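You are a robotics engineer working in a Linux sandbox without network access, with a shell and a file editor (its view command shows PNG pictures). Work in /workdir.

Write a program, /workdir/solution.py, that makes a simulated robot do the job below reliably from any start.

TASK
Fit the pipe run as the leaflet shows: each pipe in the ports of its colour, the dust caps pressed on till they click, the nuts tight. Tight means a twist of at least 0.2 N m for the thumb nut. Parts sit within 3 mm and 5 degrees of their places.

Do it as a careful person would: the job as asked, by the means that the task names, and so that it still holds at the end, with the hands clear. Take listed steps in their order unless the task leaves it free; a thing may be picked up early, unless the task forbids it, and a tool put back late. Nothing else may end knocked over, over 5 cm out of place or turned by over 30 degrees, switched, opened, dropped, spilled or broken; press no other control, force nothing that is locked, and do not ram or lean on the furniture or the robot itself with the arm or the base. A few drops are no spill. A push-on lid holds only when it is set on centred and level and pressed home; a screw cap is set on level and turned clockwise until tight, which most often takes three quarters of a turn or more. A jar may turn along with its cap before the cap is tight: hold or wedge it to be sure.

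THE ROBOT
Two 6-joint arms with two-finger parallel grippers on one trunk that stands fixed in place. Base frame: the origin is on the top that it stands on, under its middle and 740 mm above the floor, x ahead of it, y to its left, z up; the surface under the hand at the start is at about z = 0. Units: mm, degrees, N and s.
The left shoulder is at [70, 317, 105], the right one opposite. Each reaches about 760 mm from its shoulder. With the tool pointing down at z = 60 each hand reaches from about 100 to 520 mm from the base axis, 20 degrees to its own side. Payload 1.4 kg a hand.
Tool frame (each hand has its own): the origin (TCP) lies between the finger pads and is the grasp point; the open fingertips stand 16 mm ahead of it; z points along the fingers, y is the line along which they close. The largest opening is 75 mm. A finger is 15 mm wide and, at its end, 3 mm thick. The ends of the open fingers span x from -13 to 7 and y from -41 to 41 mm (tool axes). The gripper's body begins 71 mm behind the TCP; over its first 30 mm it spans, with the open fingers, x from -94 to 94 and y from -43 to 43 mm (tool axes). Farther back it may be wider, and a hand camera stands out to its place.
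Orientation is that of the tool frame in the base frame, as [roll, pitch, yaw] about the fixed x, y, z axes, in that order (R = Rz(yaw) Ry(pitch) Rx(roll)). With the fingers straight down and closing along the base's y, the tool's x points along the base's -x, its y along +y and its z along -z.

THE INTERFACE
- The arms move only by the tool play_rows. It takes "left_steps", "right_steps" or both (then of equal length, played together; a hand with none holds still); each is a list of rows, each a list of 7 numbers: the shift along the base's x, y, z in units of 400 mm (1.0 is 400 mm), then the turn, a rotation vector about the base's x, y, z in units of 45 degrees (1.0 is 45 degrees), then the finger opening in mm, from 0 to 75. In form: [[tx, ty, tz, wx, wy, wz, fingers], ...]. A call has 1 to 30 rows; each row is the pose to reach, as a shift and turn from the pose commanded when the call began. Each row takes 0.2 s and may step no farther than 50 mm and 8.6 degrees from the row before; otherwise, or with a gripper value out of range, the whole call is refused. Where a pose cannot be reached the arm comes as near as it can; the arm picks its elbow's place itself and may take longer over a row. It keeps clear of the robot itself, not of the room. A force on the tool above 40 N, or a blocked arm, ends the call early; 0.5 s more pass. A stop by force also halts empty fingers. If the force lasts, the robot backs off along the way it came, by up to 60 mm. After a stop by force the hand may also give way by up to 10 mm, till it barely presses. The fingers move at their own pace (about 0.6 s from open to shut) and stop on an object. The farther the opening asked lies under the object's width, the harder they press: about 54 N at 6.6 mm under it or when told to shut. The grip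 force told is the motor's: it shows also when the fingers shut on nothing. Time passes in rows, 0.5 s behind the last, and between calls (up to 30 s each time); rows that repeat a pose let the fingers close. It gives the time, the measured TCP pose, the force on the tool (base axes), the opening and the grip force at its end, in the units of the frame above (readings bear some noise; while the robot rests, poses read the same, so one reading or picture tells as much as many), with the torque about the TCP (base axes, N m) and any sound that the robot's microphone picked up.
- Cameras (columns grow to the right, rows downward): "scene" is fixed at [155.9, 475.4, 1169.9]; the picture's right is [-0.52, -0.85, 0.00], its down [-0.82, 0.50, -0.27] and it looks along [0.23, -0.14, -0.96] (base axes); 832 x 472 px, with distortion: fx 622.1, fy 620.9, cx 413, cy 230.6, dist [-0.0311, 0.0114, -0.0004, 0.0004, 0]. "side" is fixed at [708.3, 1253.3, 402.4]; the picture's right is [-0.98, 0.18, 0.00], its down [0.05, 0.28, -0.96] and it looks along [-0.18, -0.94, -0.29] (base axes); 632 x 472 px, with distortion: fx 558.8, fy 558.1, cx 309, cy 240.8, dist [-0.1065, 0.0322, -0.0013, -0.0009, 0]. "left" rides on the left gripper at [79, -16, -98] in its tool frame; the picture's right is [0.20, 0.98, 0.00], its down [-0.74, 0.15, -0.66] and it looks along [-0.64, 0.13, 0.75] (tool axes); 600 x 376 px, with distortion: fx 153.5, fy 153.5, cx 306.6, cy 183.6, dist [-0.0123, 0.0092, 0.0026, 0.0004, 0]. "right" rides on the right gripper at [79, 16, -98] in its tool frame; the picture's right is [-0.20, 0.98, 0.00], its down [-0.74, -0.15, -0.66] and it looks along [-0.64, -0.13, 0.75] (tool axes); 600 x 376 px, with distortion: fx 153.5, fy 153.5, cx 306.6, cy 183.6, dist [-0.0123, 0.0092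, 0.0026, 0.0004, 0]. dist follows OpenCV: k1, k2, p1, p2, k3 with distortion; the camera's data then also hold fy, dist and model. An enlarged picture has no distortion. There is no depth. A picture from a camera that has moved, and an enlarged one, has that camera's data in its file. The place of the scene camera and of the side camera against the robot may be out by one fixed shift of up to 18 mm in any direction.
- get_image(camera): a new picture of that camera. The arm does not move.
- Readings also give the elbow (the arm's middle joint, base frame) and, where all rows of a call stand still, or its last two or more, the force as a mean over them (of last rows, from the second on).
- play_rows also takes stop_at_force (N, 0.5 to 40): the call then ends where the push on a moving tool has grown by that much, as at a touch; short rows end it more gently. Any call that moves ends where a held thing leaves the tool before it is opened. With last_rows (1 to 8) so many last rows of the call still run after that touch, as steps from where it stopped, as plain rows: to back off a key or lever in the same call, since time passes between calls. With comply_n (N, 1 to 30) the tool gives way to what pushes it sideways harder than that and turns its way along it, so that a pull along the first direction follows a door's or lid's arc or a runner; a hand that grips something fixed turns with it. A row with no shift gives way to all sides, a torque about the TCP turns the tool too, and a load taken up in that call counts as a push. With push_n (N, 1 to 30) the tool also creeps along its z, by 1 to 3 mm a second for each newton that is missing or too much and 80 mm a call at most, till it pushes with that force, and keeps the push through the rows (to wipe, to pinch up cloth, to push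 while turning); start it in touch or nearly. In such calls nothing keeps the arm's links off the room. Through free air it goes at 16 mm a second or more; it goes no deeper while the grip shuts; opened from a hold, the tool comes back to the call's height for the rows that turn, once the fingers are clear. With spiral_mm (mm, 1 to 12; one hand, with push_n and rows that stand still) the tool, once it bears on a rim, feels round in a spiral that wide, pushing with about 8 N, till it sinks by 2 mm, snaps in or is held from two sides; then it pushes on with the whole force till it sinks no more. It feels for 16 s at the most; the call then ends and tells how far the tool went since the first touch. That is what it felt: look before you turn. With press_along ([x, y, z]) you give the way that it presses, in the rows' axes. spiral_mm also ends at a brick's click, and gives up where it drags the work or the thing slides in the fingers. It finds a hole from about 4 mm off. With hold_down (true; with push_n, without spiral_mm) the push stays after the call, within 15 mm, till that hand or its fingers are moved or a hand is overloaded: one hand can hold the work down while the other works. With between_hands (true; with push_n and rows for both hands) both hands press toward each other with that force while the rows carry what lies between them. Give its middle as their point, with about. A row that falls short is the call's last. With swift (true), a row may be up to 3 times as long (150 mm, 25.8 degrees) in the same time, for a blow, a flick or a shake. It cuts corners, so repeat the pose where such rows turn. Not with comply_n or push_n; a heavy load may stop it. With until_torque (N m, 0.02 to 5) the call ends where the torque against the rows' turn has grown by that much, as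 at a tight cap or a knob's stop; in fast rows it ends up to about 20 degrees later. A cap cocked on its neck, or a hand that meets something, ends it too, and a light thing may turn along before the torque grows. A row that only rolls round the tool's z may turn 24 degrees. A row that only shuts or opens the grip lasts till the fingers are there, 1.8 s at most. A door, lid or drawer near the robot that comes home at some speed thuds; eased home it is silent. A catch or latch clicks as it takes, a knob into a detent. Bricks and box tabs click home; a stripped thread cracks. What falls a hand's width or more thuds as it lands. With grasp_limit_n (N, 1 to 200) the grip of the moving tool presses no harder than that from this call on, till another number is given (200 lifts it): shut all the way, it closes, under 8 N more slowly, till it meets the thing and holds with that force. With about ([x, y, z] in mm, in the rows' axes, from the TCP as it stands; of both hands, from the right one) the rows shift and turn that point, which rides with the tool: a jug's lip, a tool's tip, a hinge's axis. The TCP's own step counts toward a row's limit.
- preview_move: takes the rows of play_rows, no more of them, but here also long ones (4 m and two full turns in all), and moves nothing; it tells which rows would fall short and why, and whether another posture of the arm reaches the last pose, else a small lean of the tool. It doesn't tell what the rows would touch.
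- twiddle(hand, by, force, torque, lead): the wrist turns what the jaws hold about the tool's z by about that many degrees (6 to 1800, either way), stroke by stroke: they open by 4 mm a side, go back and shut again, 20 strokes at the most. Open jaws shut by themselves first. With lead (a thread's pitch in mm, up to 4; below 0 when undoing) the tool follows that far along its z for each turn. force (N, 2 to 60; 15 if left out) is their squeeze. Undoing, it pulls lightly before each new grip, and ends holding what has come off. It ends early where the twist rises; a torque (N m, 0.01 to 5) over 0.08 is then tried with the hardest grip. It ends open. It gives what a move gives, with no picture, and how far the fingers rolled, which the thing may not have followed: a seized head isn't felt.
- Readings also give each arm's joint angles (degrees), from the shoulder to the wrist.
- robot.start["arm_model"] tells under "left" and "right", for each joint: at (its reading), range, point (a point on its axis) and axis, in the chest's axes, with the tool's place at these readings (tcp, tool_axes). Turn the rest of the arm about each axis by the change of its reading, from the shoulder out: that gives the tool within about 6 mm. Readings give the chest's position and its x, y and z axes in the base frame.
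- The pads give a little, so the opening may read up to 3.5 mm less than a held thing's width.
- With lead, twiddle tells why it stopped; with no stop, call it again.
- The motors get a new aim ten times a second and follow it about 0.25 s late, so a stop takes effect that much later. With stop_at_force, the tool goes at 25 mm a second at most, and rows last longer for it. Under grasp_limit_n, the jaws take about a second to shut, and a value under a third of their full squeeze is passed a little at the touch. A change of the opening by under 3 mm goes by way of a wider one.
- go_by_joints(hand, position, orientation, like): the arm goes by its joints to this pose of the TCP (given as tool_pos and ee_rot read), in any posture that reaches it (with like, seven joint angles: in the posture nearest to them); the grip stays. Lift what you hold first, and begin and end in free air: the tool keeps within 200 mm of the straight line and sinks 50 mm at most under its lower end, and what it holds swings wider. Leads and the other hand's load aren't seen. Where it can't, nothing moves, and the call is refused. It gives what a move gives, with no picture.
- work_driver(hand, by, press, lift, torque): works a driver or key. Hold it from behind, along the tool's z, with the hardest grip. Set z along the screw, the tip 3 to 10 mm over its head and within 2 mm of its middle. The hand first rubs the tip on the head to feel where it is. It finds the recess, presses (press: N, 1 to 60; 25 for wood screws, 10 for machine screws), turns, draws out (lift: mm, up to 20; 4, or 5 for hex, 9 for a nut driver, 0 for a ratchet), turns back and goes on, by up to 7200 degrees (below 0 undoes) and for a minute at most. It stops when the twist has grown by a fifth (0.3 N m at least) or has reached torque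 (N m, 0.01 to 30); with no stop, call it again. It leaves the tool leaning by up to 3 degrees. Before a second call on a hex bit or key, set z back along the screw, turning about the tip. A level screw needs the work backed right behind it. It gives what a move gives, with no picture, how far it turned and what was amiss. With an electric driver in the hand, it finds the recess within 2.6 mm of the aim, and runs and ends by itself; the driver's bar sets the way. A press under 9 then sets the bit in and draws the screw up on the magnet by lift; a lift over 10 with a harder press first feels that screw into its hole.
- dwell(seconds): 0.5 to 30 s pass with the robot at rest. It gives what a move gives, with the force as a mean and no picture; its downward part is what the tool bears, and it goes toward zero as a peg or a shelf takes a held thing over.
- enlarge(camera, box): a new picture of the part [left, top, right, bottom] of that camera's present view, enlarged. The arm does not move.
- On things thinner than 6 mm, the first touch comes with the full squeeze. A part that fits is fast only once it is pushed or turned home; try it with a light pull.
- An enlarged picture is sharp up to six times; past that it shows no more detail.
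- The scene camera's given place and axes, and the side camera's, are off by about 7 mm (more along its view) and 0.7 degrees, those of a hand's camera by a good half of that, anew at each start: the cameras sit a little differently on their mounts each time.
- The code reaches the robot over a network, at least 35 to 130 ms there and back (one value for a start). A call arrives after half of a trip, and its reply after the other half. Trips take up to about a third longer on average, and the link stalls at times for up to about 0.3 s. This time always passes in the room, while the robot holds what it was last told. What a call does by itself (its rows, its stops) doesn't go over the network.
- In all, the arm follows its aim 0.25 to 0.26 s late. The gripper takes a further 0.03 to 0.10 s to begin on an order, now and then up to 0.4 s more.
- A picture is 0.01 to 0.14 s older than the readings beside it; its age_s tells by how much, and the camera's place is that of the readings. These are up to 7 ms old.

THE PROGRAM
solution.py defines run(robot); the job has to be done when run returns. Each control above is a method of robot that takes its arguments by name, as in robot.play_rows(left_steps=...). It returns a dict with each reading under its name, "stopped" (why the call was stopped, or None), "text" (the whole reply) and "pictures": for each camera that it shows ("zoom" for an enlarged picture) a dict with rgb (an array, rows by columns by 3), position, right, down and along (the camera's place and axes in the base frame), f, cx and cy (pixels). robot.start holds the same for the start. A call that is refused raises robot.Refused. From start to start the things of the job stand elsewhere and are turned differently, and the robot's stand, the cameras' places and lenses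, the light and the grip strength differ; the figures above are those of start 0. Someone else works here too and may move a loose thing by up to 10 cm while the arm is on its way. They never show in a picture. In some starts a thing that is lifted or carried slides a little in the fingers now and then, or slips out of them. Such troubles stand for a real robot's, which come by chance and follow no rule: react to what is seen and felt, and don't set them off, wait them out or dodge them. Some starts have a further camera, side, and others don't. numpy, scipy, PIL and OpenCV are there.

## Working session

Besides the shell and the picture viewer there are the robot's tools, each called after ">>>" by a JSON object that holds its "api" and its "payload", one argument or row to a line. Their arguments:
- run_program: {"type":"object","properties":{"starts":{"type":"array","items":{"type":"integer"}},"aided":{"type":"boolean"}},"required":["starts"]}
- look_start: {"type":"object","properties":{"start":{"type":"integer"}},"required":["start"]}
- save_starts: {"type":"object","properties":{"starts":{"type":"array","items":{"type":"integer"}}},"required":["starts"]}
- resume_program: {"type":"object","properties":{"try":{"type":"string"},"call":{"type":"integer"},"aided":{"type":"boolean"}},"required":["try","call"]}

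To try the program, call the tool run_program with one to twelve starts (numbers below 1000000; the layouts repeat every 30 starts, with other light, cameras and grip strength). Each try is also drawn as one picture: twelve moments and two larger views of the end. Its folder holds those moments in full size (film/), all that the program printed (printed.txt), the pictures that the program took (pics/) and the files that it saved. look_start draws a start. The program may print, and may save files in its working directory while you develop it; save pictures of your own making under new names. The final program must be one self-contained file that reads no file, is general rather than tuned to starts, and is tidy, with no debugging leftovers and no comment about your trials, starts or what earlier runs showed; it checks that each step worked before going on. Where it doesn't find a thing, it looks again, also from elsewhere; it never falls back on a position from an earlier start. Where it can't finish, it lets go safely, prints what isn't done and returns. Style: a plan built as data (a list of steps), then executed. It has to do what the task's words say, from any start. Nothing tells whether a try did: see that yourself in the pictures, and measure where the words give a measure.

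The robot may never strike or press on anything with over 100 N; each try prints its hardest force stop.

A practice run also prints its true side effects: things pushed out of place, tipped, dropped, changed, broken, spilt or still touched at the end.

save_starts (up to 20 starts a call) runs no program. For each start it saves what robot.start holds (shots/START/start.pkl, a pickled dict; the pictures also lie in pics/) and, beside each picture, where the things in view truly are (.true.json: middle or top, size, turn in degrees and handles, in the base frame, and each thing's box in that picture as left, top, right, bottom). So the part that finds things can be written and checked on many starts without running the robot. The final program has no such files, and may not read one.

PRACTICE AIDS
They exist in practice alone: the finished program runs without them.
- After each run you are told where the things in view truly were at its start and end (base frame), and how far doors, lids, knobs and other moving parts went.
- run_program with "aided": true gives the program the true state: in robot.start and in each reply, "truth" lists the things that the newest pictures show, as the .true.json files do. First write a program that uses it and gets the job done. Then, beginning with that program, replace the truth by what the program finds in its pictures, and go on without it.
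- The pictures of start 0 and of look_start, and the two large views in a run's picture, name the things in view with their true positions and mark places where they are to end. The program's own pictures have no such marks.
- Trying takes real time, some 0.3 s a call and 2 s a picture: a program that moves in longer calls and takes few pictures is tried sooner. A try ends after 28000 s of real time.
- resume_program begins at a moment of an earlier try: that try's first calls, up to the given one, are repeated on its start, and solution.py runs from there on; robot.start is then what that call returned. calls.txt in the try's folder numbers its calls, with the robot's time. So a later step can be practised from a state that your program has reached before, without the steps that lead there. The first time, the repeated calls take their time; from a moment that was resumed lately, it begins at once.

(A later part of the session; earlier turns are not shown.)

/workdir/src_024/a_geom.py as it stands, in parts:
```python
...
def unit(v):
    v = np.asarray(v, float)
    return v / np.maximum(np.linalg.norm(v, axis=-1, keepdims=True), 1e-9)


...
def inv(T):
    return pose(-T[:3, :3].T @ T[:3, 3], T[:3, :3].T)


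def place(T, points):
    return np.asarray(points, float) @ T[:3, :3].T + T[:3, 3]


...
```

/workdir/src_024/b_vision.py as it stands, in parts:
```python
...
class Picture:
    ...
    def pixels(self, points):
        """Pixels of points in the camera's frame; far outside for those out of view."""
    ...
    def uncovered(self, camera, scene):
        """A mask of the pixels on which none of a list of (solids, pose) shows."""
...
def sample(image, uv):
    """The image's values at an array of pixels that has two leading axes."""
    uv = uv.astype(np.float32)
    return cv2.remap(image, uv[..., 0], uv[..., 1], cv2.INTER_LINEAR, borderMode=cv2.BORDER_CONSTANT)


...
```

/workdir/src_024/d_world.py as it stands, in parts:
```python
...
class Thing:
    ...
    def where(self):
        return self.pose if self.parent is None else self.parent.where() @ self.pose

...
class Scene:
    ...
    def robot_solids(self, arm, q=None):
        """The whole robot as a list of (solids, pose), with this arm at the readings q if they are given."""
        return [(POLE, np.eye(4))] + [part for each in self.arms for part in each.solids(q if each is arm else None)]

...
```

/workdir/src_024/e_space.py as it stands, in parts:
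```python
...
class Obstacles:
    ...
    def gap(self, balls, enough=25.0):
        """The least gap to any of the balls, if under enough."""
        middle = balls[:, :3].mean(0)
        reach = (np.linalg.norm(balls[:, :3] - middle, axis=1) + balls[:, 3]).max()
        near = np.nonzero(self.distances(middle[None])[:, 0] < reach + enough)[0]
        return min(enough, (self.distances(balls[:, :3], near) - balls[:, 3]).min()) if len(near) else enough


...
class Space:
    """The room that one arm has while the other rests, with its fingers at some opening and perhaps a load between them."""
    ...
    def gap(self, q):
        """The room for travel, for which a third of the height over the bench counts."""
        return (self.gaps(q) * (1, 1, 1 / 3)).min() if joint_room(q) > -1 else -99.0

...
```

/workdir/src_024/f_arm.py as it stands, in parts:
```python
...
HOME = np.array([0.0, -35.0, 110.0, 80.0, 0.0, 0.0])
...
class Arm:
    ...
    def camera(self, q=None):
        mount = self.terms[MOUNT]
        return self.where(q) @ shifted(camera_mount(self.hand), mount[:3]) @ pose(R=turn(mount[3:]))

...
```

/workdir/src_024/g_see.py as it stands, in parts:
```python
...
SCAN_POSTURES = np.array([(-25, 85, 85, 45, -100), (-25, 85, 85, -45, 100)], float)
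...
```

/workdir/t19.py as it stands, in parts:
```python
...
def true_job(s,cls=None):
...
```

View /workdir/v/a.png

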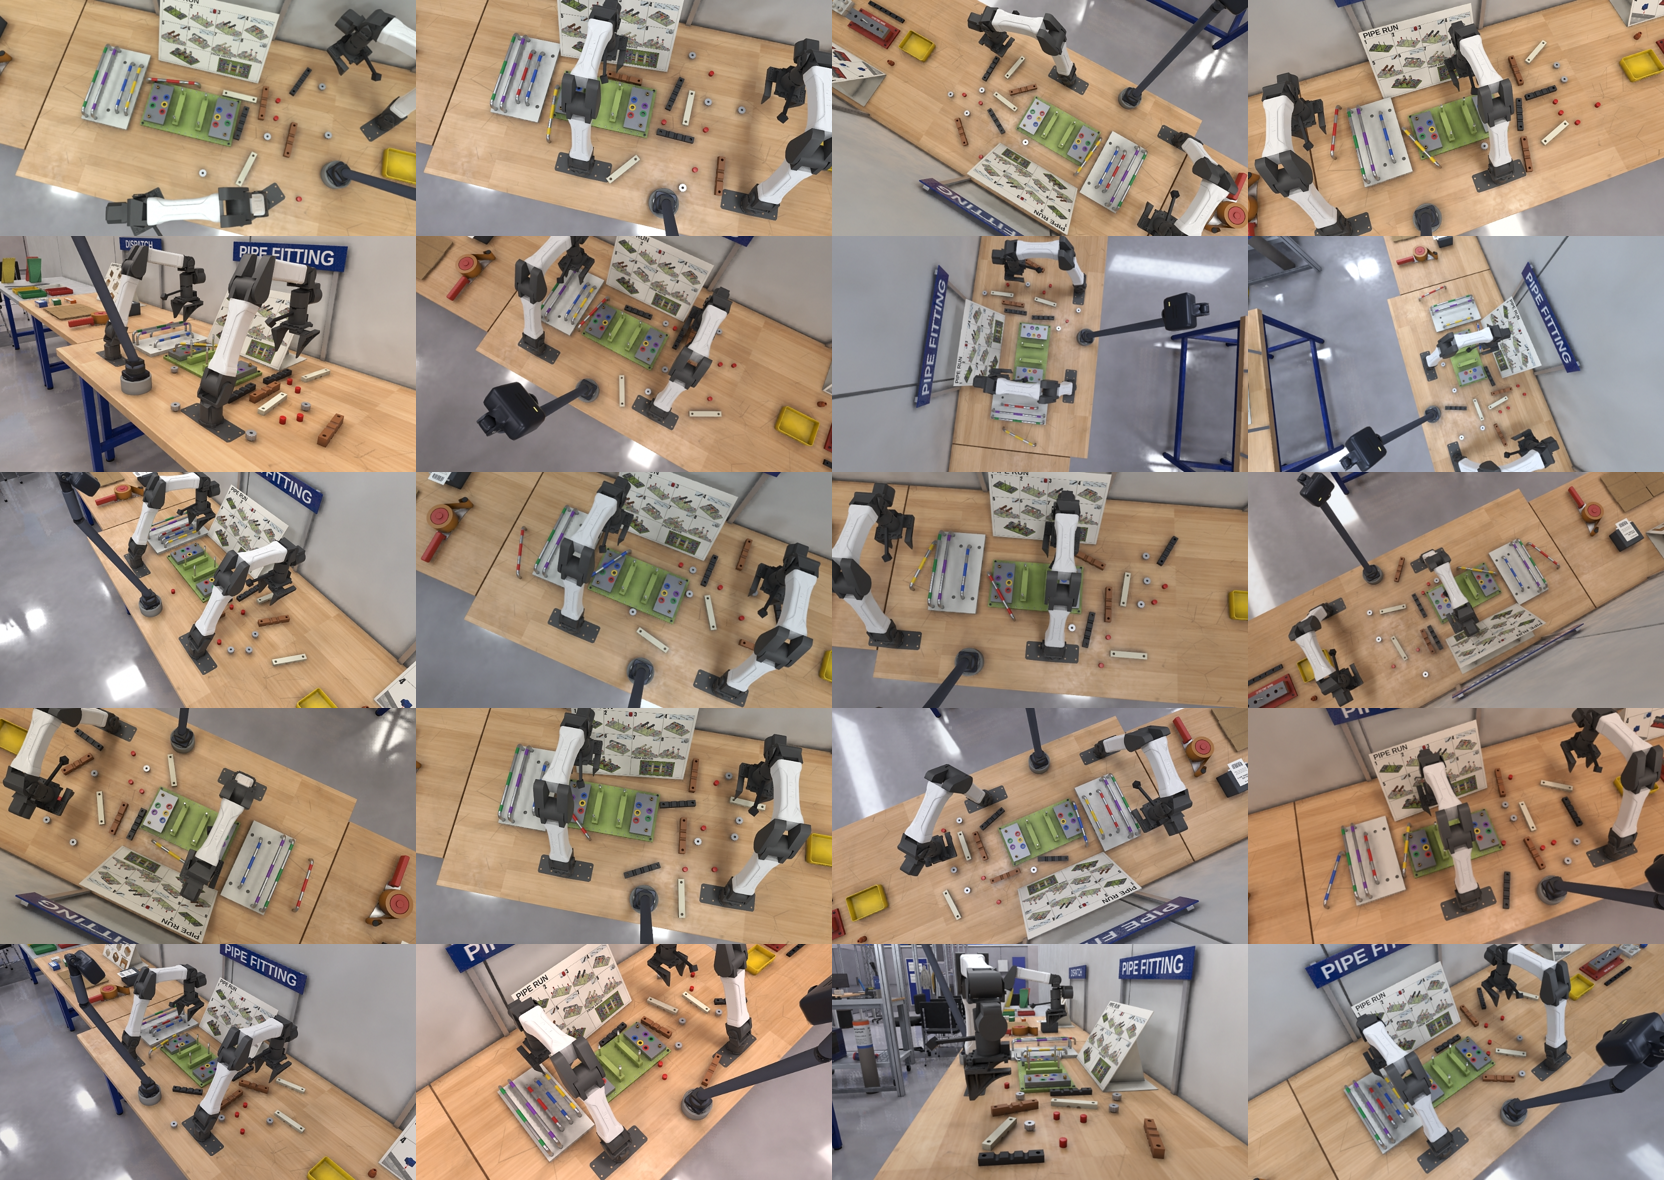

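```bash
cd /workdir; cat t19.py | head -40; cat src/y_dbg.py | sed -n 1,99p | grep -n "def \|notes" ; sed -n 330,408p src/b_vision.py; grep -h "leaflet" runs/02[034]_start*/log.txt | head -5; for d in runs/02[034]_start*; do echo -n "$(basename $d):$(grep -c 'correct.*leaflet' $d/log.txt) "; done
```

```text
# offline: plan all steps on true layouts
from dev import *
from mock import Mock
def true_job(s,cls=None):
    job=(cls or Lookout)(Counted(Mock(s)),[]);sc=job.scene
    sc.put(job.fixture,true_base(s),None,spread_of(1,1,1,.1,.1,.1))
    sc.put(Thing(ROOM,np.eye(4)),np.eye(4),job.fixture,np.zeros((6,6)));sc.put(job.tray,TRAY_PLACE,job.fixture,np.zeros((6,6)));sc.put(job.leaflet,shifted(LEAFLET_PLACE,(0,-8,0)),job.fixture,np.zeros((6,6)))
    for a in job.arms:
        a.q=a.rest=np.r_[a.q[0],HOME[1:]]
    for a in job.arms:
        sp=Space(sc,a,OPEN);a.q=a.rest=max([np.r_[o*SIDE[a.hand],p] for p in REST_POSTURES for o in (90,60,120)],key=sp.gap)
    for n,T,tilt in true_things(s):
        t=Thing(KINDS[n],T);job.parts.append(t);sc.put(t,T,None,spread_of(1,1,1,.1,.1,.1))
    return job
if __name__=='__main__':
  exec(open('src/z_run.py').read())
  for s in map(int,sys.argv[1:]):
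    job=true_job(s);out=[];t0=time.time()
    for seat in [seat for _,seats,_ in PLAN for seat in seats]:
        L=[p for p in job.parts if p.kind is seat.kind and p.parent is None];txt=seat.kind.name[:3]+':'
        if not L and seat.kind is KINDS['cap']:
            t=Thing(seat.kind,cap0);job.parts.append(t);job.scene.put(t,cap0,None,spread_of(1,1,1,.1,.1,.1));L=[t]
        if not L: continue
        if seat.kind is KINDS['cap']: cap0=L[0].pose
        th=L[0]
        try:
            for i in range(6):
                c,final=best_carry(job.scene,job.fixture,L,seat);th=c.thing;txt+=f'[{th.kind.name[:3]}]'*(th.kind is not seat.kind)+'R'*(c.grips is not th.kind.grips)+f'~{tilt_of(c.goal):.0f}~'*int(tilt_of(c.goal)>1)
                d=turn_of(c.grip[:3,:3]@TOOL_DOWN);txt+='!'*int([l for l in DBG['lines'] if 'plan' in l][-1].split(' direct')[0].split()[-1])+f"{c.arm.hand[0]}{c.cost:.0f}"+(f"({d[0]:.0f},{d[1]:.0f})" if np.abs(d).max()>12 else '')+('' if final else '>')
                th.pose=c.goal if tilt_of(c.goal)<1 else th.kind.grounded(th.kind.level_frame(c.goal)@pose(R=turn(th.kind.hinge*90*np.round(turn_of((inv(th.kind.level_frame(c.goal))@c.goal)[:3,:3])@th.kind.hinge/90))))
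                if final: break
            if seat.kind is KINDS['nut']: txt+="s"+"/".join(f"{best_stroke(Space(job.scene,a,40,(th,)),th.kind,raised(c.goal,3.5))[1]:.0f}" for a in job.arms)
        except Trouble as e: txt+='FAIL'
        th.pose,th.parent=seat.pose,job.fixture;out.append(txt)
    print(s,f'{time.time()-t0:.0f}s',' '.join(out),flush=True)
6:DBG = dict(calls=0, pics=0, t=0.0, notes=[], lines=[], plays=[], exams=[], traces=[], snaps={}, truth={}, wall=time.time())
10:    def __init__(self, robot):
13:    def __getattr__(self, name):
14:        def call(**k):
23:def dbg(*a):
24:    def f(x):
31:def dbg_play(arm, reply):
36:def dbg_picture(picture):
41:def dbg_fit(tag, job, arm, thing, pictures, fit, seen, guess=None):
45:    DBG["notes"].append(dict(tag=tag, call=DBG["calls"], h=arm.hand, kind=thing.kind.name, pics=[p.call for p in pictures], camera=arm.camera(), guess=guess, pose=fit.pose, seen=seen,
50:def dbg_examine(job, thing, traces, at, radius, fit):
55:def dbg_trace(job, arm, trace):
62:def all_kinds():
67:    def persistent_id(self, o):
75:def dbg_snap(job, label):
83:def dbg_load(data, robot):
87:        def persistent_load(self, k):
97:def dbg_save():
99:    pickle.dump({k: DBG[k] for k in ("notes", "plays", "snaps", "exams", "traces", "truth")}, open("log.pkl", "wb"))
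            b += row.T @ (precision * miss)
            support, weight = support + w.sum(), weight + e.trust.sum()
        step = np.linalg.solve(H + prior, b - prior @ nudge_of(inv(guess) @ T))
        T = T @ nudge(step)
        if reach <= 1.5 and step @ H @ step < 0.05:
            break
        reach *= 0.7
    return Fit(T, H, support / weight, weight)


def fit_body(views, solids, guess, spread, tries=3, spacing=5.0, start=None):
    """A body's pose from some views. spread is the guess's covariance, as a nudge in its own frame.

    With start, a pose that already lies about right in the pictures, there is no search."""
    def visible(T):
        edges = [Edges(view, solids, T, spacing) for view in views]
        return [e for e in edges if len(e.points) > 3]

    def merit(fit):
        off = nudge_of(inv(guess) @ fit.pose)
        return fit.support * min(1.0, fit.count / 15) - 0.004 * off @ prior @ off

    edges, prior = visible(guess if start is None else start), np.linalg.inv(spread)
    if not edges:
        return Fit(guess, np.zeros((6, 6)), 0.0, 0.0)
    if start is not None:
        return refine(edges, start, guess, prior, 3.0)
    starts, step = coarse_search(edges, guess, np.linalg.cholesky(spread), tries)
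    fits = []
    for first in starts:
        fit = refine(edges, guess @ nudge(first), guess, prior, 1.5 * step)
        again = visible(fit.pose)
        fits.append(refine(again, fit.pose, guess, prior, 2.0) if again else fit)
    return max(fits, key=merit)


def fit_details(views, details, body, T):
    """How well the views show some details of a body that has this pose, where the rest of it does not hide them."""
    views = [View(view.picture, view.camera, view.others + [([s for s in body if s not in details], T)]) for view in views]
    return fit_body(views, details, T, spread_of(0.3, 0.3, 0.3, 0.3, 0.3, 0.3), start=T)


def spread_of(*sigmas):
    return np.diag(np.square(np.asarray(sigmas, float)))


def carry_over(T):
    """Turns a nudge in the frame T into the same motion as a nudge in the frame that T is given in."""
    R, (x, y, z) = T[:3, :3], np.radians(T[:3, 3])
    return np.block([[R, np.array([[0, -z, y], [z, 0, -x], [-y, x, 0]]) @ R], [np.zeros((3, 3)), R]])


# ---------------------------------------------------------------- finding a coloured shape on the bench

def match_pattern(pictures, masks, camera, gain, kind, count):
    """Up to count upright poses at which the kind's colour shows within its outline and not around it, best first."""
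    inner, outer, step = kind.inner, kind.outer, kind.grain
    ticks = np.arange(-720.0, 720.0, step)
    x, y = np.meshgrid(ticks + camera[0, 3], ticks + camera[1, 3])
    level = place(inv(camera), np.stack([x, y, 0 * x + kind.sight], -1))
    plan = np.max([sample(likeness(p.rgb * gain, kind.colour) * mask, p.pixels(level)) for p, mask in zip(pictures, masks)], 0)
    seeds = np.argwhere(cv2.dilate(plan, np.ones((5, 5)))[::2, ::2] > 0.5)[:, ::-1] * 2.0
    if not len(seeds):
        return []
    seeds = seeds[::1 + len(seeds) // 8000]
    yaws = np.arange(0.0, 180.0, 180.0 if kind.round else 4.0)
    plan, scores = cv2.blur(plan, (2, 2)), []
    for yaw in yaws:
        R = turn((0, 0, yaw))[:2, :2] / step
        within, around = (sample(plan, seeds[:, None] + 0.5 + points @ R.T).mean(1) for points in (inner, outer))
        scores.append(within - 0.8 * around)
    best, score, found = np.argmax(scores, 0), np.max(scores, 0), []
    while len(found) < count and score.max() > 0.3:
        k = score.argmax()
        T = flat_pose(*(seeds[k] * step + ticks[0] + camera[:2, 3]), kind.stand, yaws[best[k]])
        found.append(T)
        offset = np.abs((seeds - seeds[k]) * step @ T[:2, :2])
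        score[(offset < np.abs(outer).max(0)).all(1)] = 0
    return found
[687 910s] correct l leaflet pic [687] NO sup 0.14 n 71 moved [ 1.1  1.4  3.1  1.   1.6 -2.8] at [484. 274.   7.]
[997 1557s] correct l leaflet pic [997] ok sup 0.65 n 100 moved [ 59.3 -24.  -13.5   0.4  -6.2  10.6] at [454. 216.   6.]
[23 41s] correct r leaflet pic [23] ok sup 0.70 n 183 moved [ 0.4  3.   3.3  0.3 -0.1 -0.2] at [492. -16.   6.]
[808 1222s] correct r leaflet pic [808] ok sup 0.68 n 132 moved [ 5.1 -0.2  4.5  0.6  0.3 -0.1] at [485. 271.   9.]
[866 1450s] correct r leaflet pic [866] ok sup 0.73 n 95 moved [-9.8  0.7  2.3  0.8 -0.4  1. ] at [482.  87.   6.]
020_start61:2 020_start62:0 020_start65:1 020_start67:1 020_start68:1 020_start69:1 020_start70:0 020_start71:2 020_start72:1 020_start77:1 020_start79:1 020_start90:1 023_start100:1 023_start103:1 023_start104:1 023_start105:1 023_start107:0 023_start109:1 023_start93:0 023_start94:1 023_start95:1 023_start96:1 023_start98:1 023_start99:1 024_start101:0 024_start102:1 024_start106:1 024_start108:1 024_start120:2 024_start150:1 024_start153:1 024_start159:1 024_start160:1 024_start91:1 024_start92:0 024_start97:1 
```

```bash
cd /workdir; cat src/h_plan.py; cat src/g_seek.py | sed -n 1,90p
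```

```text
# ---------------------------------------------------------------- choosing how to take a thing and where to put it

LOOK_FROM, LOOK_CLOSE, LIFT, HOVER = 50.0, 20.0, 28.0, 18.0
LONGEST_STROKE, STROKE_STEP = 195.0, 7.5


class Holds:
    """Every way in which one arm could hold a thing at some poses: a cost, with extra added, for each pose and each grip.

    The hand must be able to go up by rise, to draw back by back and to turn the thing by rolls.
    Whether there is room for that is checked only on demand."""

    def __init__(self, space, grips, poses, extra=0.0, rise=LIFT, back=LOOK_FROM, rolls=()):
        self.space, self.grips, self.poses, self.moves = space, grips, poses, (rise, back, rolls)
        self.cost = extra + np.zeros((len(poses), len(grips.poses)))
        self.checked = np.zeros(self.cost.shape, bool)
        at = np.nonzero(np.isfinite(self.cost))
        tools, corners = poses[at[0]] @ grips.poses[at[1]], space.corners
        clear = (tools[:, 2, :3] @ corners[:, :3].T + tools[:, 2, 3:] - corners[:, 3]).min(1) > -1
        self.cost[at[0][~clear], at[1][~clear]] = np.inf
        at, tools = (at[0][clear], at[1][clear]), tools[clear]
        joints = self.stages(*at)
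        room, steady = joint_room(joints).min(0), np.abs(joints - joints[0]).max((0, -1)) < 90
        reach = np.linalg.norm(tools[:, :2, 3] - arm_foot(space.arm.hand)[:2], axis=-1)
        cost = np.maximum(0, 12 - room) / 4 + (reach / 400) ** 2 + np.maximum(0, 180 - reach) / 15 + np.abs(joints[0, :, 5]) / 200
        for q in space.arm.bad_postures:
            apart = np.abs(joints - q).max(-1).min(0)
            cost += 6 * (apart < 10) + 4 * (apart < 18)
        self.cost[at] += np.where((room > 1.5) & steady, cost, np.inf)

    def stages(self, pose_index, grip_index):
        """The readings that the arm goes through with these holds."""
        (rise, back, rolls), T, held = self.moves, self.poses[pose_index], self.grips.poses[grip_index]
        tool = T @ held
        stages = [tool, backed(tool, back / 2), backed(tool, back), raised(tool, rise / 2), raised(tool, rise)]
        return self.space.arm.joints(np.array(stages + [T @ flat_pose(0, 0, 0, roll) @ held for roll in rolls]))

    def check(self, grip_index):
        """Adds the cost of a tight fit to the best pose for this grip, and tells whether that had been done before."""
        at = self.cost[:, grip_index].argmin(), grip_index
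        if self.checked[at]:
            return True
        self.checked[at], least = True, np.inf
        for q in self.stages(*at):
            fingers, bulk, floor = self.space.gaps(q)
            least = min(least, fingers, bulk, 3 * floor)
            if min(fingers, bulk) < 0.5:
                self.cost[at] = np.inf
                break
        self.cost[at] += 0.7 * max(0.0, 7 - least)
        return False


class Carry:
    """The cheapest way, if under limit, for one arm to take a thing with one of some holds and to leave it with another."""

    def __init__(self, thing, start, end, limit=np.inf):
        self.thing, self.arm, self.grips, self.cost = thing, start.space.arm, start.grips, np.inf
        total = self.grips.costs + start.cost.min(0) + end.cost.min(0)
        while total.min() < limit:
            best = total.argmin()
            if start.check(best) and end.check(best):
                self.cost, self.grip = total[best], self.grips.poses[best]
                self.turn = thing.kind.turns[start.cost[:, best].argmin()]
                self.goal = end.poses[end.cost[:, best].argmin()]
                return
            total[best] = self.grips.costs[best] + start.cost[:, best].min() + end.cost[:, best].min()


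def free_spots(space, fixture, kind, count):
    """Some upright poses on the bench with room all round, each with a cost for a part that may fall or roll there."""
    chance, found = np.random.default_rng(count), []
    points = place(fixture.where(), np.c_[BENCH_AREA, np.zeros(len(BENCH_AREA))])
    reach = np.min([np.linalg.norm(points - arm_foot(hand), axis=1) for hand in SIDE], 0)
    points = points[(reach > 170) & (reach < 470) & (points[:, 0] > 60) & (BENCH_AREA[:, 1] > -270)]
    for x, y, _ in points[chance.integers(len(points), size=8 * count)]:
        T = flat_pose(x, y, kind.stand, chance.uniform(0, 180))
        gap = space.obstacles.gap(place_balls(T, kind.balls), 80.0) if len(found) < count else 0.0
        if gap > 18:
            found.append((T, (80 - gap) / 8))
    return sorted(found, key=lambda spot: spot[1])


def spot_for_held(scene, fixture, thing, width):
    """The best pose on the bench at which the arm can let the thing go, held as it is."""
    kind, grips = thing.kind, Grips(width, LET_GO, [(inv(thing.pose), 0.0)])
    space, best, least = Space(scene, thing.parent, grips.opening, (thing,)), None, np.inf
    for T, cramped in free_spots(space, fixture, kind, 120):
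        way = np.linalg.norm(T[:3, 3] - thing.where()[:3, 3]) / 200
        holds = Holds(space, grips, T @ kind.drops, kind.drop_costs[:, None] + way + cramped / 2)
        while holds.cost.min() < least:
            if holds.check(0):
                best, least = holds.poses[holds.cost.argmin()], holds.cost.min()
    if best is None:
        raise Trouble(f"no room to set the {kind.name} down")
    return best


class Planner:
    """Finds the best way to bring one thing to its seat, or with no seat out of the way, as if some others were gone."""

    def __init__(self, scene, fixture, thing, caution, seat=None, without=()):
        self.scene, self.fixture, self.thing, self.kind, self.seat = scene, fixture, thing, thing.kind, seat
        self.caution = caution
        self.spaces = lru_cache(lambda opening: [Space(scene, arm, opening, (thing, *without), None, caution) for arm in scene.arms])
        self.neighbours = [t for t in scene.things if t.parent is None and t not in (fixture, thing, *without)]
        self.upright = np.where(self.kind.drop_costs < SPRAWL_COST, self.kind.drop_costs, np.inf)
        self.starts = self.holds_at(thing.where(), self.kind.families)
        self.ends = seat and [Holds(space, self.kind.grips, fixture.where() @ seat.pose @ self.kind.turns,
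                                    np.where(self.kind.square, 0, np.inf), seat.rise + HOVER, LIFT, seat.rolls)
                              for space in self.spaces(self.kind.width + 2 * LET_GO)]
        self.direct = seat and self.cheapest(self.starts, self.ends)

    def holds_at(self, T, families):
        """The holds of each arm, first those of the first family."""
        return [Holds(space, grips, T @ self.kind.turns) for grips in families for space in self.spaces(grips.opening)]

    def cheapest(self, starts, ends, limit=np.inf):
        return min((Carry(self.thing, start, end, limit) for start, end in zip(starts, ends)), key=lambda carry: carry.cost)

    def to_spot(self, all_starts, T, extra, limit):
        """The cheapest carry from these holds to a free spot, if under limit, with an extra cost for each way to let go there."""
        best = None
        for start in all_starts:
            wanted = extra[:, None] + start.grips.costs + start.cost.min(0) < limit
            if wanted.any():
                end = Holds(start.space, start.grips, T @ self.kind.drops, np.where(wanted, extra[:, None], np.inf))
                carry = Carry(self.thing, start, end, limit)
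                if carry.cost < limit:
                    best, limit = carry, carry.cost
        return best

    def onward(self, T, carry, limit):
        """What it costs to go on from this spot after a carry to it: to the seat, or first to turn the thing further up."""
        if tilt_of(carry.goal) > 45:
            better = np.where(self.kind.drop_costs < SPRAWL_COST * round(tilt_of(carry.goal) / 90), self.kind.drop_costs, np.inf)
            carry = self.to_spot(self.holds_at(self.kind.tipped(carry.goal), self.kind.families[1:]), T, better, limit)
            return carry.cost if carry else np.inf
        between = self.holds_at(T, [self.kind.grips])
        return self.cheapest(between, self.ends or between, limit).cost

    def relay(self):
        """The first carry of a way over a free spot, or None where that is no better than going straight."""
        first, limit = None, self.direct.cost - 7 if self.seat else np.inf
        if limit < 4 or np.isinf(self.cheapest(self.starts, self.starts).cost):
            return None
        for count, extra in ((60, self.upright), (180, self.upright), (120, self.kind.drop_costs)):
            for T, cramped in free_spots(self.starts[0].space, self.fixture, self.kind, count):
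                there = self.to_spot(self.starts, T, extra + cramped * ((extra > 0) | (self.seat is None)), limit - 2)
                total = there.cost + self.onward(T, there, limit - there.cost) if there else np.inf
                if total < limit:
                    first, limit = there, total
            if np.isfinite(limit):
                break
        return first

    def near(self, thing):
        """How near another thing lies to the way that this one goes up from where it is and down onto its seat."""
        way = [raised(self.thing.where(), by) for by in (20, 35, 50)]
        way += [raised(self.fixture.where() @ self.seat.pose, by) for by in np.linspace(0, self.seat.rise + HOVER, 8)]
        balls = np.vstack([place_balls(T, self.kind.balls) for T in way])
        return Obstacles([(thing.kind.solids, thing.where(), 0.0)]).gap(balls, 150.0)

    def hardship(self):
        """The cost of the easiest hold where the thing lies and of that at its seat; endless if the thing itself has no room."""
        if any(self.near(thing) < 1.5 for thing in self.neighbours):
            return np.inf
        return (self.cheapest(self.starts, self.starts).cost + self.cheapest(self.ends, self.ends).cost) / 2

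    def clearing(self):
        """A carry that takes a neighbour out of the way, or None where that would not make things much easier."""
        def without(*others):
            return Planner(self.scene, self.fixture, self.thing, self.caution, self.seat, others).hardship()
        hardship = self.hardship()
        near = sorted((thing for thing in self.neighbours if self.near(thing) < 130), key=self.near)
        if hardship > 9 and near and without(*near) < hardship - 6:
            for thing in sorted(near, key=without):
                carry = Planner(self.scene, self.fixture, thing, self.caution).relay()
                if carry:
                    return carry
        return None


def best_carry(scene, fixture, things, seat):
    """The carry to do now for the sake of one of these things, and whether it ends at the seat."""
    for caution in CAUTIONS:
        for planner in sorted((Planner(scene, fixture, thing, caution, seat) for thing in things), key=lambda p: p.direct.cost):
            first = planner.clearing() or planner.relay()
            dbg("plan", planner.kind.name, CAUTIONS.index(caution), "direct", planner.direct.arm.hand, planner.direct.cost, "first", first and (first.thing.kind.name, first.arm.hand, first.cost))  #dbg
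            if first or np.isfinite(planner.direct.cost):
                return first or planner.direct, first is None
    raise Trouble(f"no way found to bring the {things[0].kind.name} to its place")


def best_stroke(space, kind, centre):
    """The tool's poses along the longest clockwise stroke, leaning little, that turns a nut at this pose, and its worth."""
    circle, best, most = centre @ np.array([flat_pose(0, 0, 0, -yaw) for yaw in np.arange(0, 360, STROKE_STEP)]), None, 0.0
    for grip_pose, cost in sorted(zip(kind.grips.poses, kind.grips.costs), key=lambda each: each[1]):
        if most >= LONGEST_STROKE / (1 + cost / 3):
            break
        joints = space.arm.joints(circle @ grip_pose)
        free = np.array([joint_room(q) > 5 and space.gaps(q).min() > 3 for q in joints])
        onward = free & np.roll(free, -1) & (np.abs(np.roll(joints, -1, 0) - joints).max(1) < 20)
        behind = space.arm.joints(backed(circle @ grip_pose, LIFT))
        for first in np.nonzero(joint_room(behind) > 2)[0]:
            steps = min(np.argmin(np.r_[np.roll(onward, -first), False]), int(LONGEST_STROKE / STROKE_STEP))
            if steps * STROKE_STEP / (1 + cost / 3) > most and space.gaps(behind[first]).min() > 3:
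                best, most = np.roll(circle, -first, 0)[:steps + 1] @ grip_pose, steps * STROKE_STEP / (1 + cost / 3)
    return best, most


class Seat:
    """Where a part ends up on the base plate, from how far above that it is guided, and what turns it needs room for."""

    def __init__(self, part, x, y, z, yaw, top, rolls=()):
        self.kind, self.pose, self.rolls = KINDS[part], flat_pose(x, y, z, yaw), rolls
        self.rise = top - place(self.pose, self.kind.tips)[0, 2]


BLOCK_SEAT = {"black": PEDESTAL_TOP, "brown": PEDESTAL_TOP + 18, "cream": PEDESTAL_TOP + 42}
NUT_SEAT = BLOCK_SEAT["cream"] + BLOCK_HEIGHT["cream"]
CORNERS = [(-1, 1), (1, 1), (-1, -1), (1, -1)]


def cap_seats():
    return [Seat("cap", sx * NIPPLE[0], sy * NIPPLE[1], PORT_TOP, 0, NIPPLE_TOP) for sx, sy in CORNERS]


def block_seats(colour):
    return [Seat(colour, x, 0, BLOCK_SEAT[colour], 90, STUD_TOP) for x in (-STUD[0], STUD[0])]


def pipe_seats(*colours):
    return [Seat(c, 0, PORTS[c][1], PORT_FLOOR + pipe_height(c), 0, PORT_TOP) for c in colours]


def nut_seats():
    return [Seat("nut", sx * STUD[0], sy * STUD[1], NUT_SEAT, 0, STUD_TOP, (-30, -60)) for sx, sy in CORNERS]


# ---------------------------------------------------------------- finding a part that may lie anywhere and any way up

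VOXEL = 4.0
ROUND_TURNS = [turn((0, 0, yaw)) @ turn((0, tilt, 0))
               for tilt, step in ((0, 360), (45, 60), (90, 30), (135, 60), (180, 360)) for yaw in range(0, 360, step)]


class Trace(View):
    """A view with, for every other pixel, how far it shows a kind's colour where nothing known accounts for that."""

    def __init__(self, picture, camera, others, screens, gain, kind):
        super().__init__(picture, camera, others)
        self.kind, self.eye, (columns, rows) = kind, camera[:3, 3], picture.size // 2
        rays = picture.rays(2.0 * np.stack(np.meshgrid(np.arange(columns), np.arange(rows)), -1) + 0.5)
        depth, expected = cast(others, self.eye, unit(rays) @ camera[:3, :3].T)
        depth, rgb = np.minimum(depth, 2000), cv2.resize(picture.rgb, (columns, rows), interpolation=cv2.INTER_AREA) * gain
        self.points = self.eye + (depth[:, None] - 12) * unit(rays) @ camera[:3, :3].T
        self.areas = (2 * depth / picture.focal[0]) ** 2 / np.linalg.norm(rays, axis=1) ** 3
        margin = np.ones((1 + 2 * int(np.ceil(2.0 / np.sqrt(np.median(self.areas)))),) * 2)
        free = cv2.resize(picture.uncovered(camera, screens), (columns, rows), interpolation=cv2.INTER_NEAREST)
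        shown, telling = 0.0, 0.0
        for colour in np.outer(kind.shades, kind.colour):
            usable = cv2.erode(free * (np.nan_to_num(likeness(expected, colour), nan=1.0) < 0.1).reshape(rows, columns), margin)
            shown, telling = np.maximum(shown, usable * likeness(rgb, colour)), np.maximum(telling, usable)
        self.layers = np.dstack([shown, telling, depth.reshape(rows, columns)]).astype(np.float32)

    def leads(self):
        """The middles of the patches of colour that are large enough."""
        index = np.nonzero(self.layers[..., 0].ravel() > 0.5)[0]
        stride = 1 + len(index) // 1200
        points, areas = self.points[index[::stride]], self.areas[index[::stride]] * stride
        apart = np.linalg.norm(points[:, None, :2] - points[:, :2], axis=-1)
        near, found = apart < self.kind.high[0] + 10, []
        while len(found) < 6 and (near @ areas).max(initial=0) > 0.15 * self.kind.area:
            patch = near[(near @ areas).argmax()] * areas
            found.append((patch @ points / patch.sum(), patch.sum() / self.kind.area))
            areas = areas * (patch == 0)
        return found

    def votes(self, points):
        """How far the colour shows at each of the points, and whether this view can tell."""
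        uv = (self.picture.pixels(place(inv(self.camera), points)) - 0.5) / 2
        shown, telling, depth = np.moveaxis(sample(self.layers, uv), -1, 0)
        telling = (telling > 0.9) & (depth > np.linalg.norm(points - self.eye, axis=-1))
        return shown * telling, telling


def rough_poses(traces, kind, at, radius):
    """Poses, turned every way that is still open, that put a part where the views agree on its colour."""
    ticks = np.arange(-radius, radius, VOXEL)
    grid = np.stack(np.meshgrid(at[0] + ticks, at[1] + ticks, np.arange(2.0, 135.0, VOXEL), indexing="ij"), -1)
    shown, telling = np.sum([trace.votes(grid.reshape(len(ticks), -1, 3)) for trace in traces], 0)
    evidence = ndimage.gaussian_filter(((shown / np.maximum(telling, 2)) ** 2).reshape(grid.shape[:3]), 1.3 if kind.round else 0.9)
    dbg("evidence", evidence.max())  #dbg
    if evidence.max() < 0.08:
        return []
    if kind.round:
        middle, turns = grid.reshape(-1, 3)[evidence.argmax()], ROUND_TURNS
    else:
        likely = grid[evidence > 0.4 * evidence.max()]
        first, second = likely[np.random.default_rng(0).integers(len(likely), size=(2, 500))]
        axes = unit(second - first + 1e-3)
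        middles = first[:, None] + axes[:, None] * np.arange(-kind.high[0], kind.high[0], 3.0)[:, None]

        def mean_at(places):
            points = middles[:, :, None] + axes[:, None, None] * np.unique(places)[:, None]
            return ndimage.map_coordinates(evidence, np.moveaxis(points - grid[0, 0, 0], -1, 0) / VOXEL, order=1).mean(-1)
        score = mean_at(kind.inner[:, 0]) - 0.8 * mean_at(kind.outer[np.abs(kind.outer[:, 1]) < 10, 0])
        line, step = np.unravel_index(score.argmax(), score.shape)
        middle, side = middles[line, step], unit(np.cross(UP, axes[line]) + 1e-6)
        turns = [np.c_[axes[line], side, np.cross(axes[line], side)] @ turn((roll, 0, 0)) for roll in range(0, 360, 30)]
    poses = [pose(middle - R @ kind.middle, R) for R in turns]
    return [T for T in poses if kind.lowest(T) > -14]


def aligned(views, solids, T):
    """The views, with each camera moved by the few millimetres that bring its picture onto a body at this pose."""
    slack = spread_of(1.2, 1.2, 1.2, 0.1, 0.3, 0.3)
    return [View(view.picture, T @ inv(fit_body([view], solids, T, slack, tries=1).pose) @ view.camera, view.others) for view in views]


def clearances(kind, T, supports):
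    """Points all over a part at this pose, and how far each is from the bench or the nearest of these obstacles."""
    points = place(T, kind.rim)
    return points, np.minimum(points[:, 2], supports.distances(points).min(0))


def landings(kind, T, supports):
```

```bash
cd /workdir; grep -n "check_furniture\|\.fitted\|Space(" src/*.py | cut -c1-170; sed -n '/^class Fitter/,$p' src/i_skills.py; cat mock.py | head -60
```

```text
src/d_world.py:30:        self.slot, self.fitted, self.examined = None, False, False
src/g_see.py:48:        space = Space(self.scene, arm, arm.width, load=load)
src/g_see.py:178:            space = Space(self.scene, arm, OPEN)
src/g_see.py:188:            space = Space(self.scene, arm, arm.width)
src/g_see.py:236:                self.check_furniture(arm)
src/g_see.py:250:    def check_furniture(self, arm):
src/g_see.py:255:            if not thing.fitted and sample(free, uv[None]).mean() > 0.6:
src/g_see.py:256:                thing.fitted = self.correct(arm, thing, self.snap(arm, thing)) and thing is not self.fixture
src/g_seek.py:169:            space, to_tool, found = Space(self.scene, arm, arm.width), inv(arm.camera()) @ arm.where(), []
src/g_seek.py:197:            self.check_furniture(arm)
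src/h_plan.py:89:    space, best, least = Space(scene, thing.parent, grips.opening, (thing,)), None, np.inf
src/h_plan.py:107:        self.spaces = lru_cache(lambda opening: [Space(scene, arm, opening, (thing, *without), None, caution) for arm in scene.arms])
src/i_skills.py:135:        space = Space(self.scene, self.arm, self.width + 4, (self.thing,), None, CAUTIONS[3])
src/i_skills.py:363:        strokes = {arm: best_stroke(Space(self.scene, arm, opening, (nut,)), self.kind, middle) for arm in self.scene.arms}
class Fitter(Seeker):
    """Fits the parts one after another, and picks up again after what goes wrong."""

    handling, doubted = None, ()

    def find_parts(self):
        self.survey()
        for part in self.missing():
            self.seek(part)

    def loose(self, kind):
        """The parts of this kind that are still to be fitted and whose places are known, of which there must be one."""
        wanted = [part for part in self.parts if part.kind is kind and part.parent is None]
        if not set(wanted) & set(self.scene.things):
            self.seek(wanted[0])
        if not set(wanted) & set(self.scene.things):
            self.survey()
        found = [part for part in wanted if part in self.scene.things]
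        if not found:
            raise Trouble(f"no {kind.name} was found")
        return found

    def advance(self, seat, skill):
        """Does the next carry that this seat calls for, and tells whether the seat is filled."""
        self.doubted = self.loose(seat.kind)
        carry, final = best_carry(self.scene, self.fixture, self.doubted, seat)
        dbg("carry", carry.thing.kind.name, carry.arm.hand, carry.thing.kind.families.index(carry.grips), turn_of(carry.grip[:3, :3] @ TOOL_DOWN), carry.grip[:3, 3], "from", carry.thing.where()[:3, 3].round(), "to", carry.goal[:3, 3].round(), "tilt", tilt_of(carry.goal))  #dbg
        upright = tilt_of(carry.goal) < 1 and not carry.thing.examined
        self.handling, self.doubted = Handling(self, carry), [carry.thing]
        self.handling.take()
        if final:
            skill(self.handling, seat)
        else:
            self.handling.lift()
            self.handling.set_down(upright)
        self.handling, self.doubted = None, ()
        if not final and not upright:
            self.seek(carry.thing)
        return final

    def fill(self, seat, skill):
        """Brings a part to this seat and makes it fast there."""
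        mishaps = 0
        for _ in range(24):
            try:
                self.recover(mishaps)
                if self.advance(seat, skill):
                    return
            except Trouble as trouble:
                dbg("TROUBLE", type(trouble).__name__, trouble)  #dbg
                self.arms[0].robot.get_image(camera="scene")  #dbg
                mishaps += 1 if self.handling else 3
                if mishaps > 8 or self.handling and self.handling.thing.parent is self.fixture and not isinstance(trouble, Lost):
                    raise
                if self.handling and not isinstance(trouble, Slipped):
                    self.handling.arm.bad_postures.append(self.handling.arm.q)
        raise Trouble(f"the {seat.kind.name} could not be fitted")

    def free_hand(self):
        """Empties the hand after a carry that went wrong, and draws it back."""
        arm, thing = self.handling.arm, self.handling.thing
        if thing.parent is arm and self.handling.holding():
            self.handling.put_aside()
        opening, self.handling = self.handling.width + 2 * LET_GO, None
        if thing.parent is arm:
            self.forget(thing)
        arm.set_grip(max(arm.width + 6, opening))
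        if arm.where()[2, 3] < 160:
            arm.draw_back(LIFT)

    def recover(self, mishaps):
        """Looks for what was to be carried when something went wrong, and for its neighbours too if that was not the first time."""
        if self.handling:
            self.free_hand()
        doubted, self.doubted = self.doubted, ()
        for thing in doubted:
            self.seek(thing)
            for part in self.parts * (mishaps % 2 == 0):
                if part not in doubted and part.parent is None and np.linalg.norm(part.where()[:3, 3] - thing.where()[:3, 3]) < 130:
                    self.seek(part)

    def stand_back(self):
        """Sets down what a hand still holds, and takes both hands away from the work."""
        for tidy in [self.free_hand] * bool(self.handling) + [lambda arm=arm: self.travel(arm, arm.rest) for arm in self.arms]:
            try:
                tidy()
            except Trouble as trouble:
                print(f"While standing back: {trouble}.")
# kinematic stand-in for the robot: checks row limits, no physics, blank pictures
from dev import *
class Mock:
    class Refused(Exception): pass
    def __init__(s,start):
        s.start=pickle.load(open(f'/workdir/shots/{start}/start.pkl','rb'));s.t=0;s.n=0
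        s.q={h:joints_of(h,s.start[h+'_joint angles']) for h in SIDE};s.cmd={h:forward(h,s.q[h]) for h in SIDE};s.w={h:75 for h in SIDE}
    def reply(s):
        r=dict(t=s.t,stopped=None,text='');s.n+=1
        for h in SIDE:
            T=forward(h,s.q[h]);q=s.q[h];k=-SIDE[h]
            r.update({h+'_tool_pos':T[:3,3].round(1),h+'_ee_rot':Rotation.from_matrix(T[:3,:3]).as_euler('xyz',degrees=True).round(1),h+'_joint angles':np.round([k*q[0],q[1],0,q[2],q[3],90-k*q[4],-k*q[5]],1),h+'_grip_width':s.w[h],h+'_grasp_force':0,h+'_force':[0,0,0],h+'_moment':[0,0,0]})
        return r
    def go(s,h,T):
        s.cmd[h]=T;c=inverse(h,T);s.q[h]=np.clip(s.q[h],c-friction_lag(c,.9),c-friction_lag(c,-.9))
    def go_by_joints(s,hand,position,orientation):
        s.go(hand,pose(position,Rotation.from_euler('xyz',orientation,degrees=True).as_matrix()));return s.reply()
    def play_rows(s,left_steps=None,right_steps=None,**k):
        for h,rows in (('left',left_steps),('right',right_steps)):
            if rows is None: continue
            assert 1<=len(rows)<=30;O=s.cmd[h]
            for r in rows:
                T=pose(O[:3,3]+np.array(r[:3])*400,turn(np.array(r[3:6])*45)@O[:3,:3]);d=nudge_of(inv(s.cmd[h])@T)
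                assert np.linalg.norm(d[:3])<=50 and np.linalg.norm(d[3:])<=8.6,d
                s.go(h,T);s.w[h]=r[6];s.t+=.2
        s.t+=.6;return s.reply()
    def get_image(s,camera): return dict(pictures={camera:s.start['pictures'][camera]})
    def enlarge(s,camera,box): return dict(pictures={'zoom':s.start['pictures'][camera]})
if __name__=='__main__':
    ns={};exec(open('/workdir/solution.py').read(),ns);os.makedirs('/tmp/mock',exist_ok=True);os.chdir('/tmp/mock')
    for st in sys.argv[1:]:
        m=Mock(int(st));ns['run'](m);print(st,m.t,m.n)
```

```bash
cd /workdir; cat > t75.py <<'E'
from t19 import *
import time
RIM=np.array([[(x,0,z) for z in np.linspace(10,290,12)] for x in (-210,210)]+[[(x,0,0) for x in np.linspace(-200,200,12)]])
POST=[*SCAN_POSTURES,HOME[1:],np.array((-35,110,55,0,0.)),np.array((-25,85,70,0,0.))]
for s in range(20):
    job=true_job(s);t0=time.time();res=[]
    for arm in job.arms:
        space=Space(job.scene,arm,arm.width)
        for k,p in enumerate(POST):
          for b in range(-100,101,20):
            q=np.r_[b,p]
            if space.gap(q)>30:
                cam=arm.camera(q);pts=place(job.leaflet.where(),RIM)
                free=arm.lens.uncovered(cam,job.scene.robot_solids(arm,q))
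                sh=sample(cv2.erode(free,np.ones((13,13)),borderValue=0),arm.lens.pixels(place(inv(cam),pts))).mean(1)
                eye=place(inv(job.leaflet.where()),cam[:3,3]);face=-unit(eye-(0,0,150))[1]
                res.append((sh.prod()*face,arm.hand[0],k,b,sh.round(1),round(face,2),round(np.linalg.norm(eye-(0,0,150))),round(cam[2,3])))
    res.sort(key=lambda r:-r[0])
    print(s,f'{time.time()-t0:.1f}',' | '.join(f'{r[1]}{r[2]} {r[3]} {r[4]} {r[5]} {r[6]} {r[7]}' for r in res[:3]))
E
python3 t75.py
```

```text
0 0.1 
1 0.1 
2 0.1 
3 0.1 
4 0.1 
5 0.1 
6 0.1 
7 0.1 
8 0.1 
9 0.1 
10 0.2 
11 0.2 
12 0.1 
13 0.1 
14 0.1 
15 0.1 
16 0.1 
17 0.1 
18 0.1 
19 0.1 
```

```bash
cd /workdir; sed -i 's/space.gap(q)>30/space.gap(q)>22/' t75.py; python3 t75.py; sed -n 160,227p src/g_seek.py
```

```text
0 1.1 l3 0 [1. 1. 1.] 0.84 514 253 | l0 -60 [0.9 1.  1. ] 0.89 570 491 | l4 -40 [1. 1. 1.] 0.8 561 329
1 1.4 l4 -20 [1. 1. 1.] 0.99 440 330 | l3 -20 [1. 1. 1.] 0.97 411 253 | r4 80 [1. 1. 1.] 0.75 702 328
2 1.4 r4 20 [0.9 1.  1. ] 1.0 439 330 | l4 -80 [1. 1. 1.] 0.79 664 328 | l4 -60 [1. 1. 1.] 0.77 639 329
3 1.5 r4 20 [0.9 1.  1. ] 1.0 439 330 | l4 -80 [1. 1. 1.] 0.79 664 328 | l4 -60 [1. 1. 1.] 0.77 639 329
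4 1.5 r4 40 [1. 1. 1.] 0.92 499 329 | l4 -40 [1. 1. 1.] 0.89 515 329 | r4 20 [1. 1. 1.] 0.89 492 330
5 1.4 r4 40 [1. 1. 1.] 0.92 499 329 | l4 -40 [1. 1. 1.] 0.89 515 329 | r4 20 [1. 1. 1.] 0.89 492 330
6 1.2 l4 -20 [1. 1. 1.] 0.97 452 330 | l3 -40 [1. 1. 1.] 0.95 441 253 | r4 60 [1. 1. 1.] 0.83 587 328
7 1.4 l4 -20 [1. 1. 1.] 0.99 440 330 | l3 -20 [1. 1. 1.] 0.97 411 253 | r4 80 [1. 1. 1.] 0.75 702 328
8 1.3 l4 -20 [1. 1. 1.] 0.94 467 330 | l3 -40 [1. 1. 1.] 0.93 453 253 | l4 -40 [1.  1.  0.9] 0.96 479 329
9 1.2 l4 -20 [1. 1. 1.] 0.97 452 330 | l3 -40 [1. 1. 1.] 0.95 441 253 | r4 60 [1. 1. 1.] 0.83 587 328
10 1.2 r4 20 [0.9 1.  1. ] 1.0 439 330 | l4 -80 [1. 1. 1.] 0.79 664 328 | l4 -60 [1. 1. 1.] 0.77 639 329
11 1.4 l3 0 [1.  0.8 1. ] 0.95 409 253 | l4 0 [1.  0.9 0.8] 0.97 438 330 | r0 20 [1. 1. 1.] 0.72 750 504
12 1.4 l4 -20 [1.  0.9 1. ] 0.99 443 330 | l3 0 [1.  1.  0.9] 0.94 411 253 | r4 80 [1. 1. 1.] 0.82 641 328
13 1.4 l4 -20 [1.  0.9 1. ] 0.99 443 330 | l3 0 [1.  1.  0.9] 0.94 411 253 | r4 80 [1. 1. 1.] 0.82 641 328
14 1.5 r4 20 [1. 1. 1.] 0.96 455 330 | r3 40 [1. 1. 1.] 0.95 444 253 | l4 -60 [1. 1. 1.] 0.84 581 329
15 1.6 l4 -20 [1. 1. 1.] 0.99 440 330 | l3 -20 [1. 1. 1.] 0.97 411 253 | r4 80 [1. 1. 1.] 0.75 702 328
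16 1.4 l4 -20 [1. 1. 1.] 0.94 467 330 | l3 -40 [1. 1. 1.] 0.93 453 253 | l4 -40 [1.  1.  0.9] 0.96 479 329
17 1.4 l4 -20 [1. 1. 1.] 0.94 467 330 | l3 -40 [1. 1. 1.] 0.93 453 253 | l4 -40 [1.  1.  0.9] 0.96 479 329
18 1.4 r4 20 [0.9 1.  1. ] 1.0 439 330 | l4 -80 [1. 1. 1.] 0.79 664 328 | l4 -60 [1. 1. 1.] 0.77 639 329
19 1.4 l4 -20 [1. 1. 1.] 0.94 467 330 | l3 -40 [1. 1. 1.] 0.93 453 253 | l4 -40 [1.  1.  0.9] 0.96 479 329
        screens = self.scene.robot_solids(arm) + [(LEAFLET.solids, self.leaflet.where())]
        return dbg_trace(self, arm, Trace(picture, arm.camera(), self.scene.in_view(arm), screens, arm.gain, kind))  #dbg
        return Trace(picture, arm.camera(), self.scene.in_view(arm), screens, arm.gain, kind)

    def vantage_points(self, thing, at, radius):
        """An arm and four free postures in which its camera sees all within radius of a point, each from another side."""
        targets, best, most = at + np.c_[np.vstack([ring(3, 3), ring(0.5 * radius, 6)]), np.zeros(9)], (None, []), 0.0
        known = [(t.kind.solids, t.where()) for t in self.scene.things if t is not thing and t.kind is not ROOM]
        for arm in self.arms:
            space, to_tool, found = Space(self.scene, arm, arm.width), inv(arm.camera()) @ arm.where(), []
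            for attempt in range(1500):
                R = turn(self.chance.uniform(0, 360) * UP) @ turn(self.chance.normal(0, (20, 20, 0))) @ TOOL_DOWN @ to_tool[:3, :3].T
                way = -R @ unit(arm.lens.rays(self.chance.uniform((130, 45), (470, 190)))[0])
                distance = self.chance.uniform(150, max(280, attempt / 2.5)) + radius / 2
                tool = pose(at + distance * way, R) @ to_tool
                q = arm.joints(tool)
                if len(found) < 70 and way[2] > 0.5 - attempt / 1e4 and tool[2, 3] > at[2] + 75 and joint_room(q) > 5 and space.gap(q) > 18:
                    rays = targets - at - distance * way
                    depth = cast(known + self.scene.robot_solids(arm, q), at + distance * way, unit(rays))[0]
                    seen = np.mean(depth > np.linalg.norm(rays, axis=1) - 12)
                    found.append((q, way, seen ** 2 * np.exp(-((way[2] - 0.8) / 0.3) ** 2) / distance))
            if len(found) > 3:
                postures, ways, worths = (np.array(column) for column in zip(*found))
                chosen, total = [], 0.0
                for _ in range(4):
                    chosen.append(worths.argmax())
                    total += worths.max() * (1.0 if np.abs(arm.q - arm.rest).max() > 3 else 0.75)
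                    worths = worths * np.minimum(np.linalg.norm(ways - ways[chosen[-1]], axis=1), 1.0)
                if total > most:
                    best, most = (arm, sorted(postures[chosen], key=lambda q: q[5])), total
        return best

    def circle(self, thing, at, radius):
        """Goes round a point. Gives the arm and a picture of all within radius of it, from each side."""
        arm, postures = self.vantage_points(thing, at, radius)
        for _ in filter(lambda q: self.reaches(arm, q), postures):
            self.forget(thing)
            self.check_furniture(arm)
            yield arm, self.wide_view(arm, [arm.window(at + radius * np.c_[ring(1.0), np.tile((-0.2, 0.3), 6)])])

    def examine(self, thing, at):
        """Looks at a place from all round, and again at what seems to be the thing. Notes how it lies if it is there."""
        kind, radius, traces = thing.kind, 1.3 * thing.kind.high[0] + 28, []
        for least in (0.25, 0.44):
            traces += [self.trace(arm, picture, kind) for arm, (picture,) in self.circle(thing, at, radius)]
            fit = fit_anyhow(traces, kind, at, radius)
            dbg_examine(self, thing, traces, at, radius, fit)  #dbg
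            if fit is None or fit.support < least or fit.count < 20 * len(traces):
                return False
            at = place(fit.pose, kind.middle)
        T, on_bench = settled(kind, fit.pose)
        self.scene.put(thing, T, None, kind.lying(T, spread_of(3, 3, 0.3, 0.3, 0.3, 3) if on_bench else spread_of(3, 3, 2, 2, 2, 3)))
        return True

    def seek(self, thing):
        """Looks for a part around where it was last thought to be, and then all over the bench."""
        kind, tried, thing.examined = thing.kind, [], True
        last = np.r_[thing.where()[:2, 3], 15.0]
        for arm, pictures in itertools.chain(self.circle(thing, last, 170.0), self.scan(last, 250.0)):
            self.forget(thing)
            leads = [lead for picture in pictures for lead in self.trace(arm, picture, kind).leads() if self.on_bench(lead[0])]
            dbg("leads", kind.name, " ".join(f"{at[:2].round()}{size:.2f}" for at, size in leads))  #dbg
            for at, _ in sorted(leads, key=lambda lead: np.linalg.norm(lead[0] - last) / 150 + abs(np.log(lead[1])))[:2]:
                if len(tried) < 12 and all(np.linalg.norm(at - other) > 20 + kind.high[0] / 4 for other in tried):
                    tried.append(at)
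                    if self.examine(thing, at):
                        return
        self.forget(thing)
```

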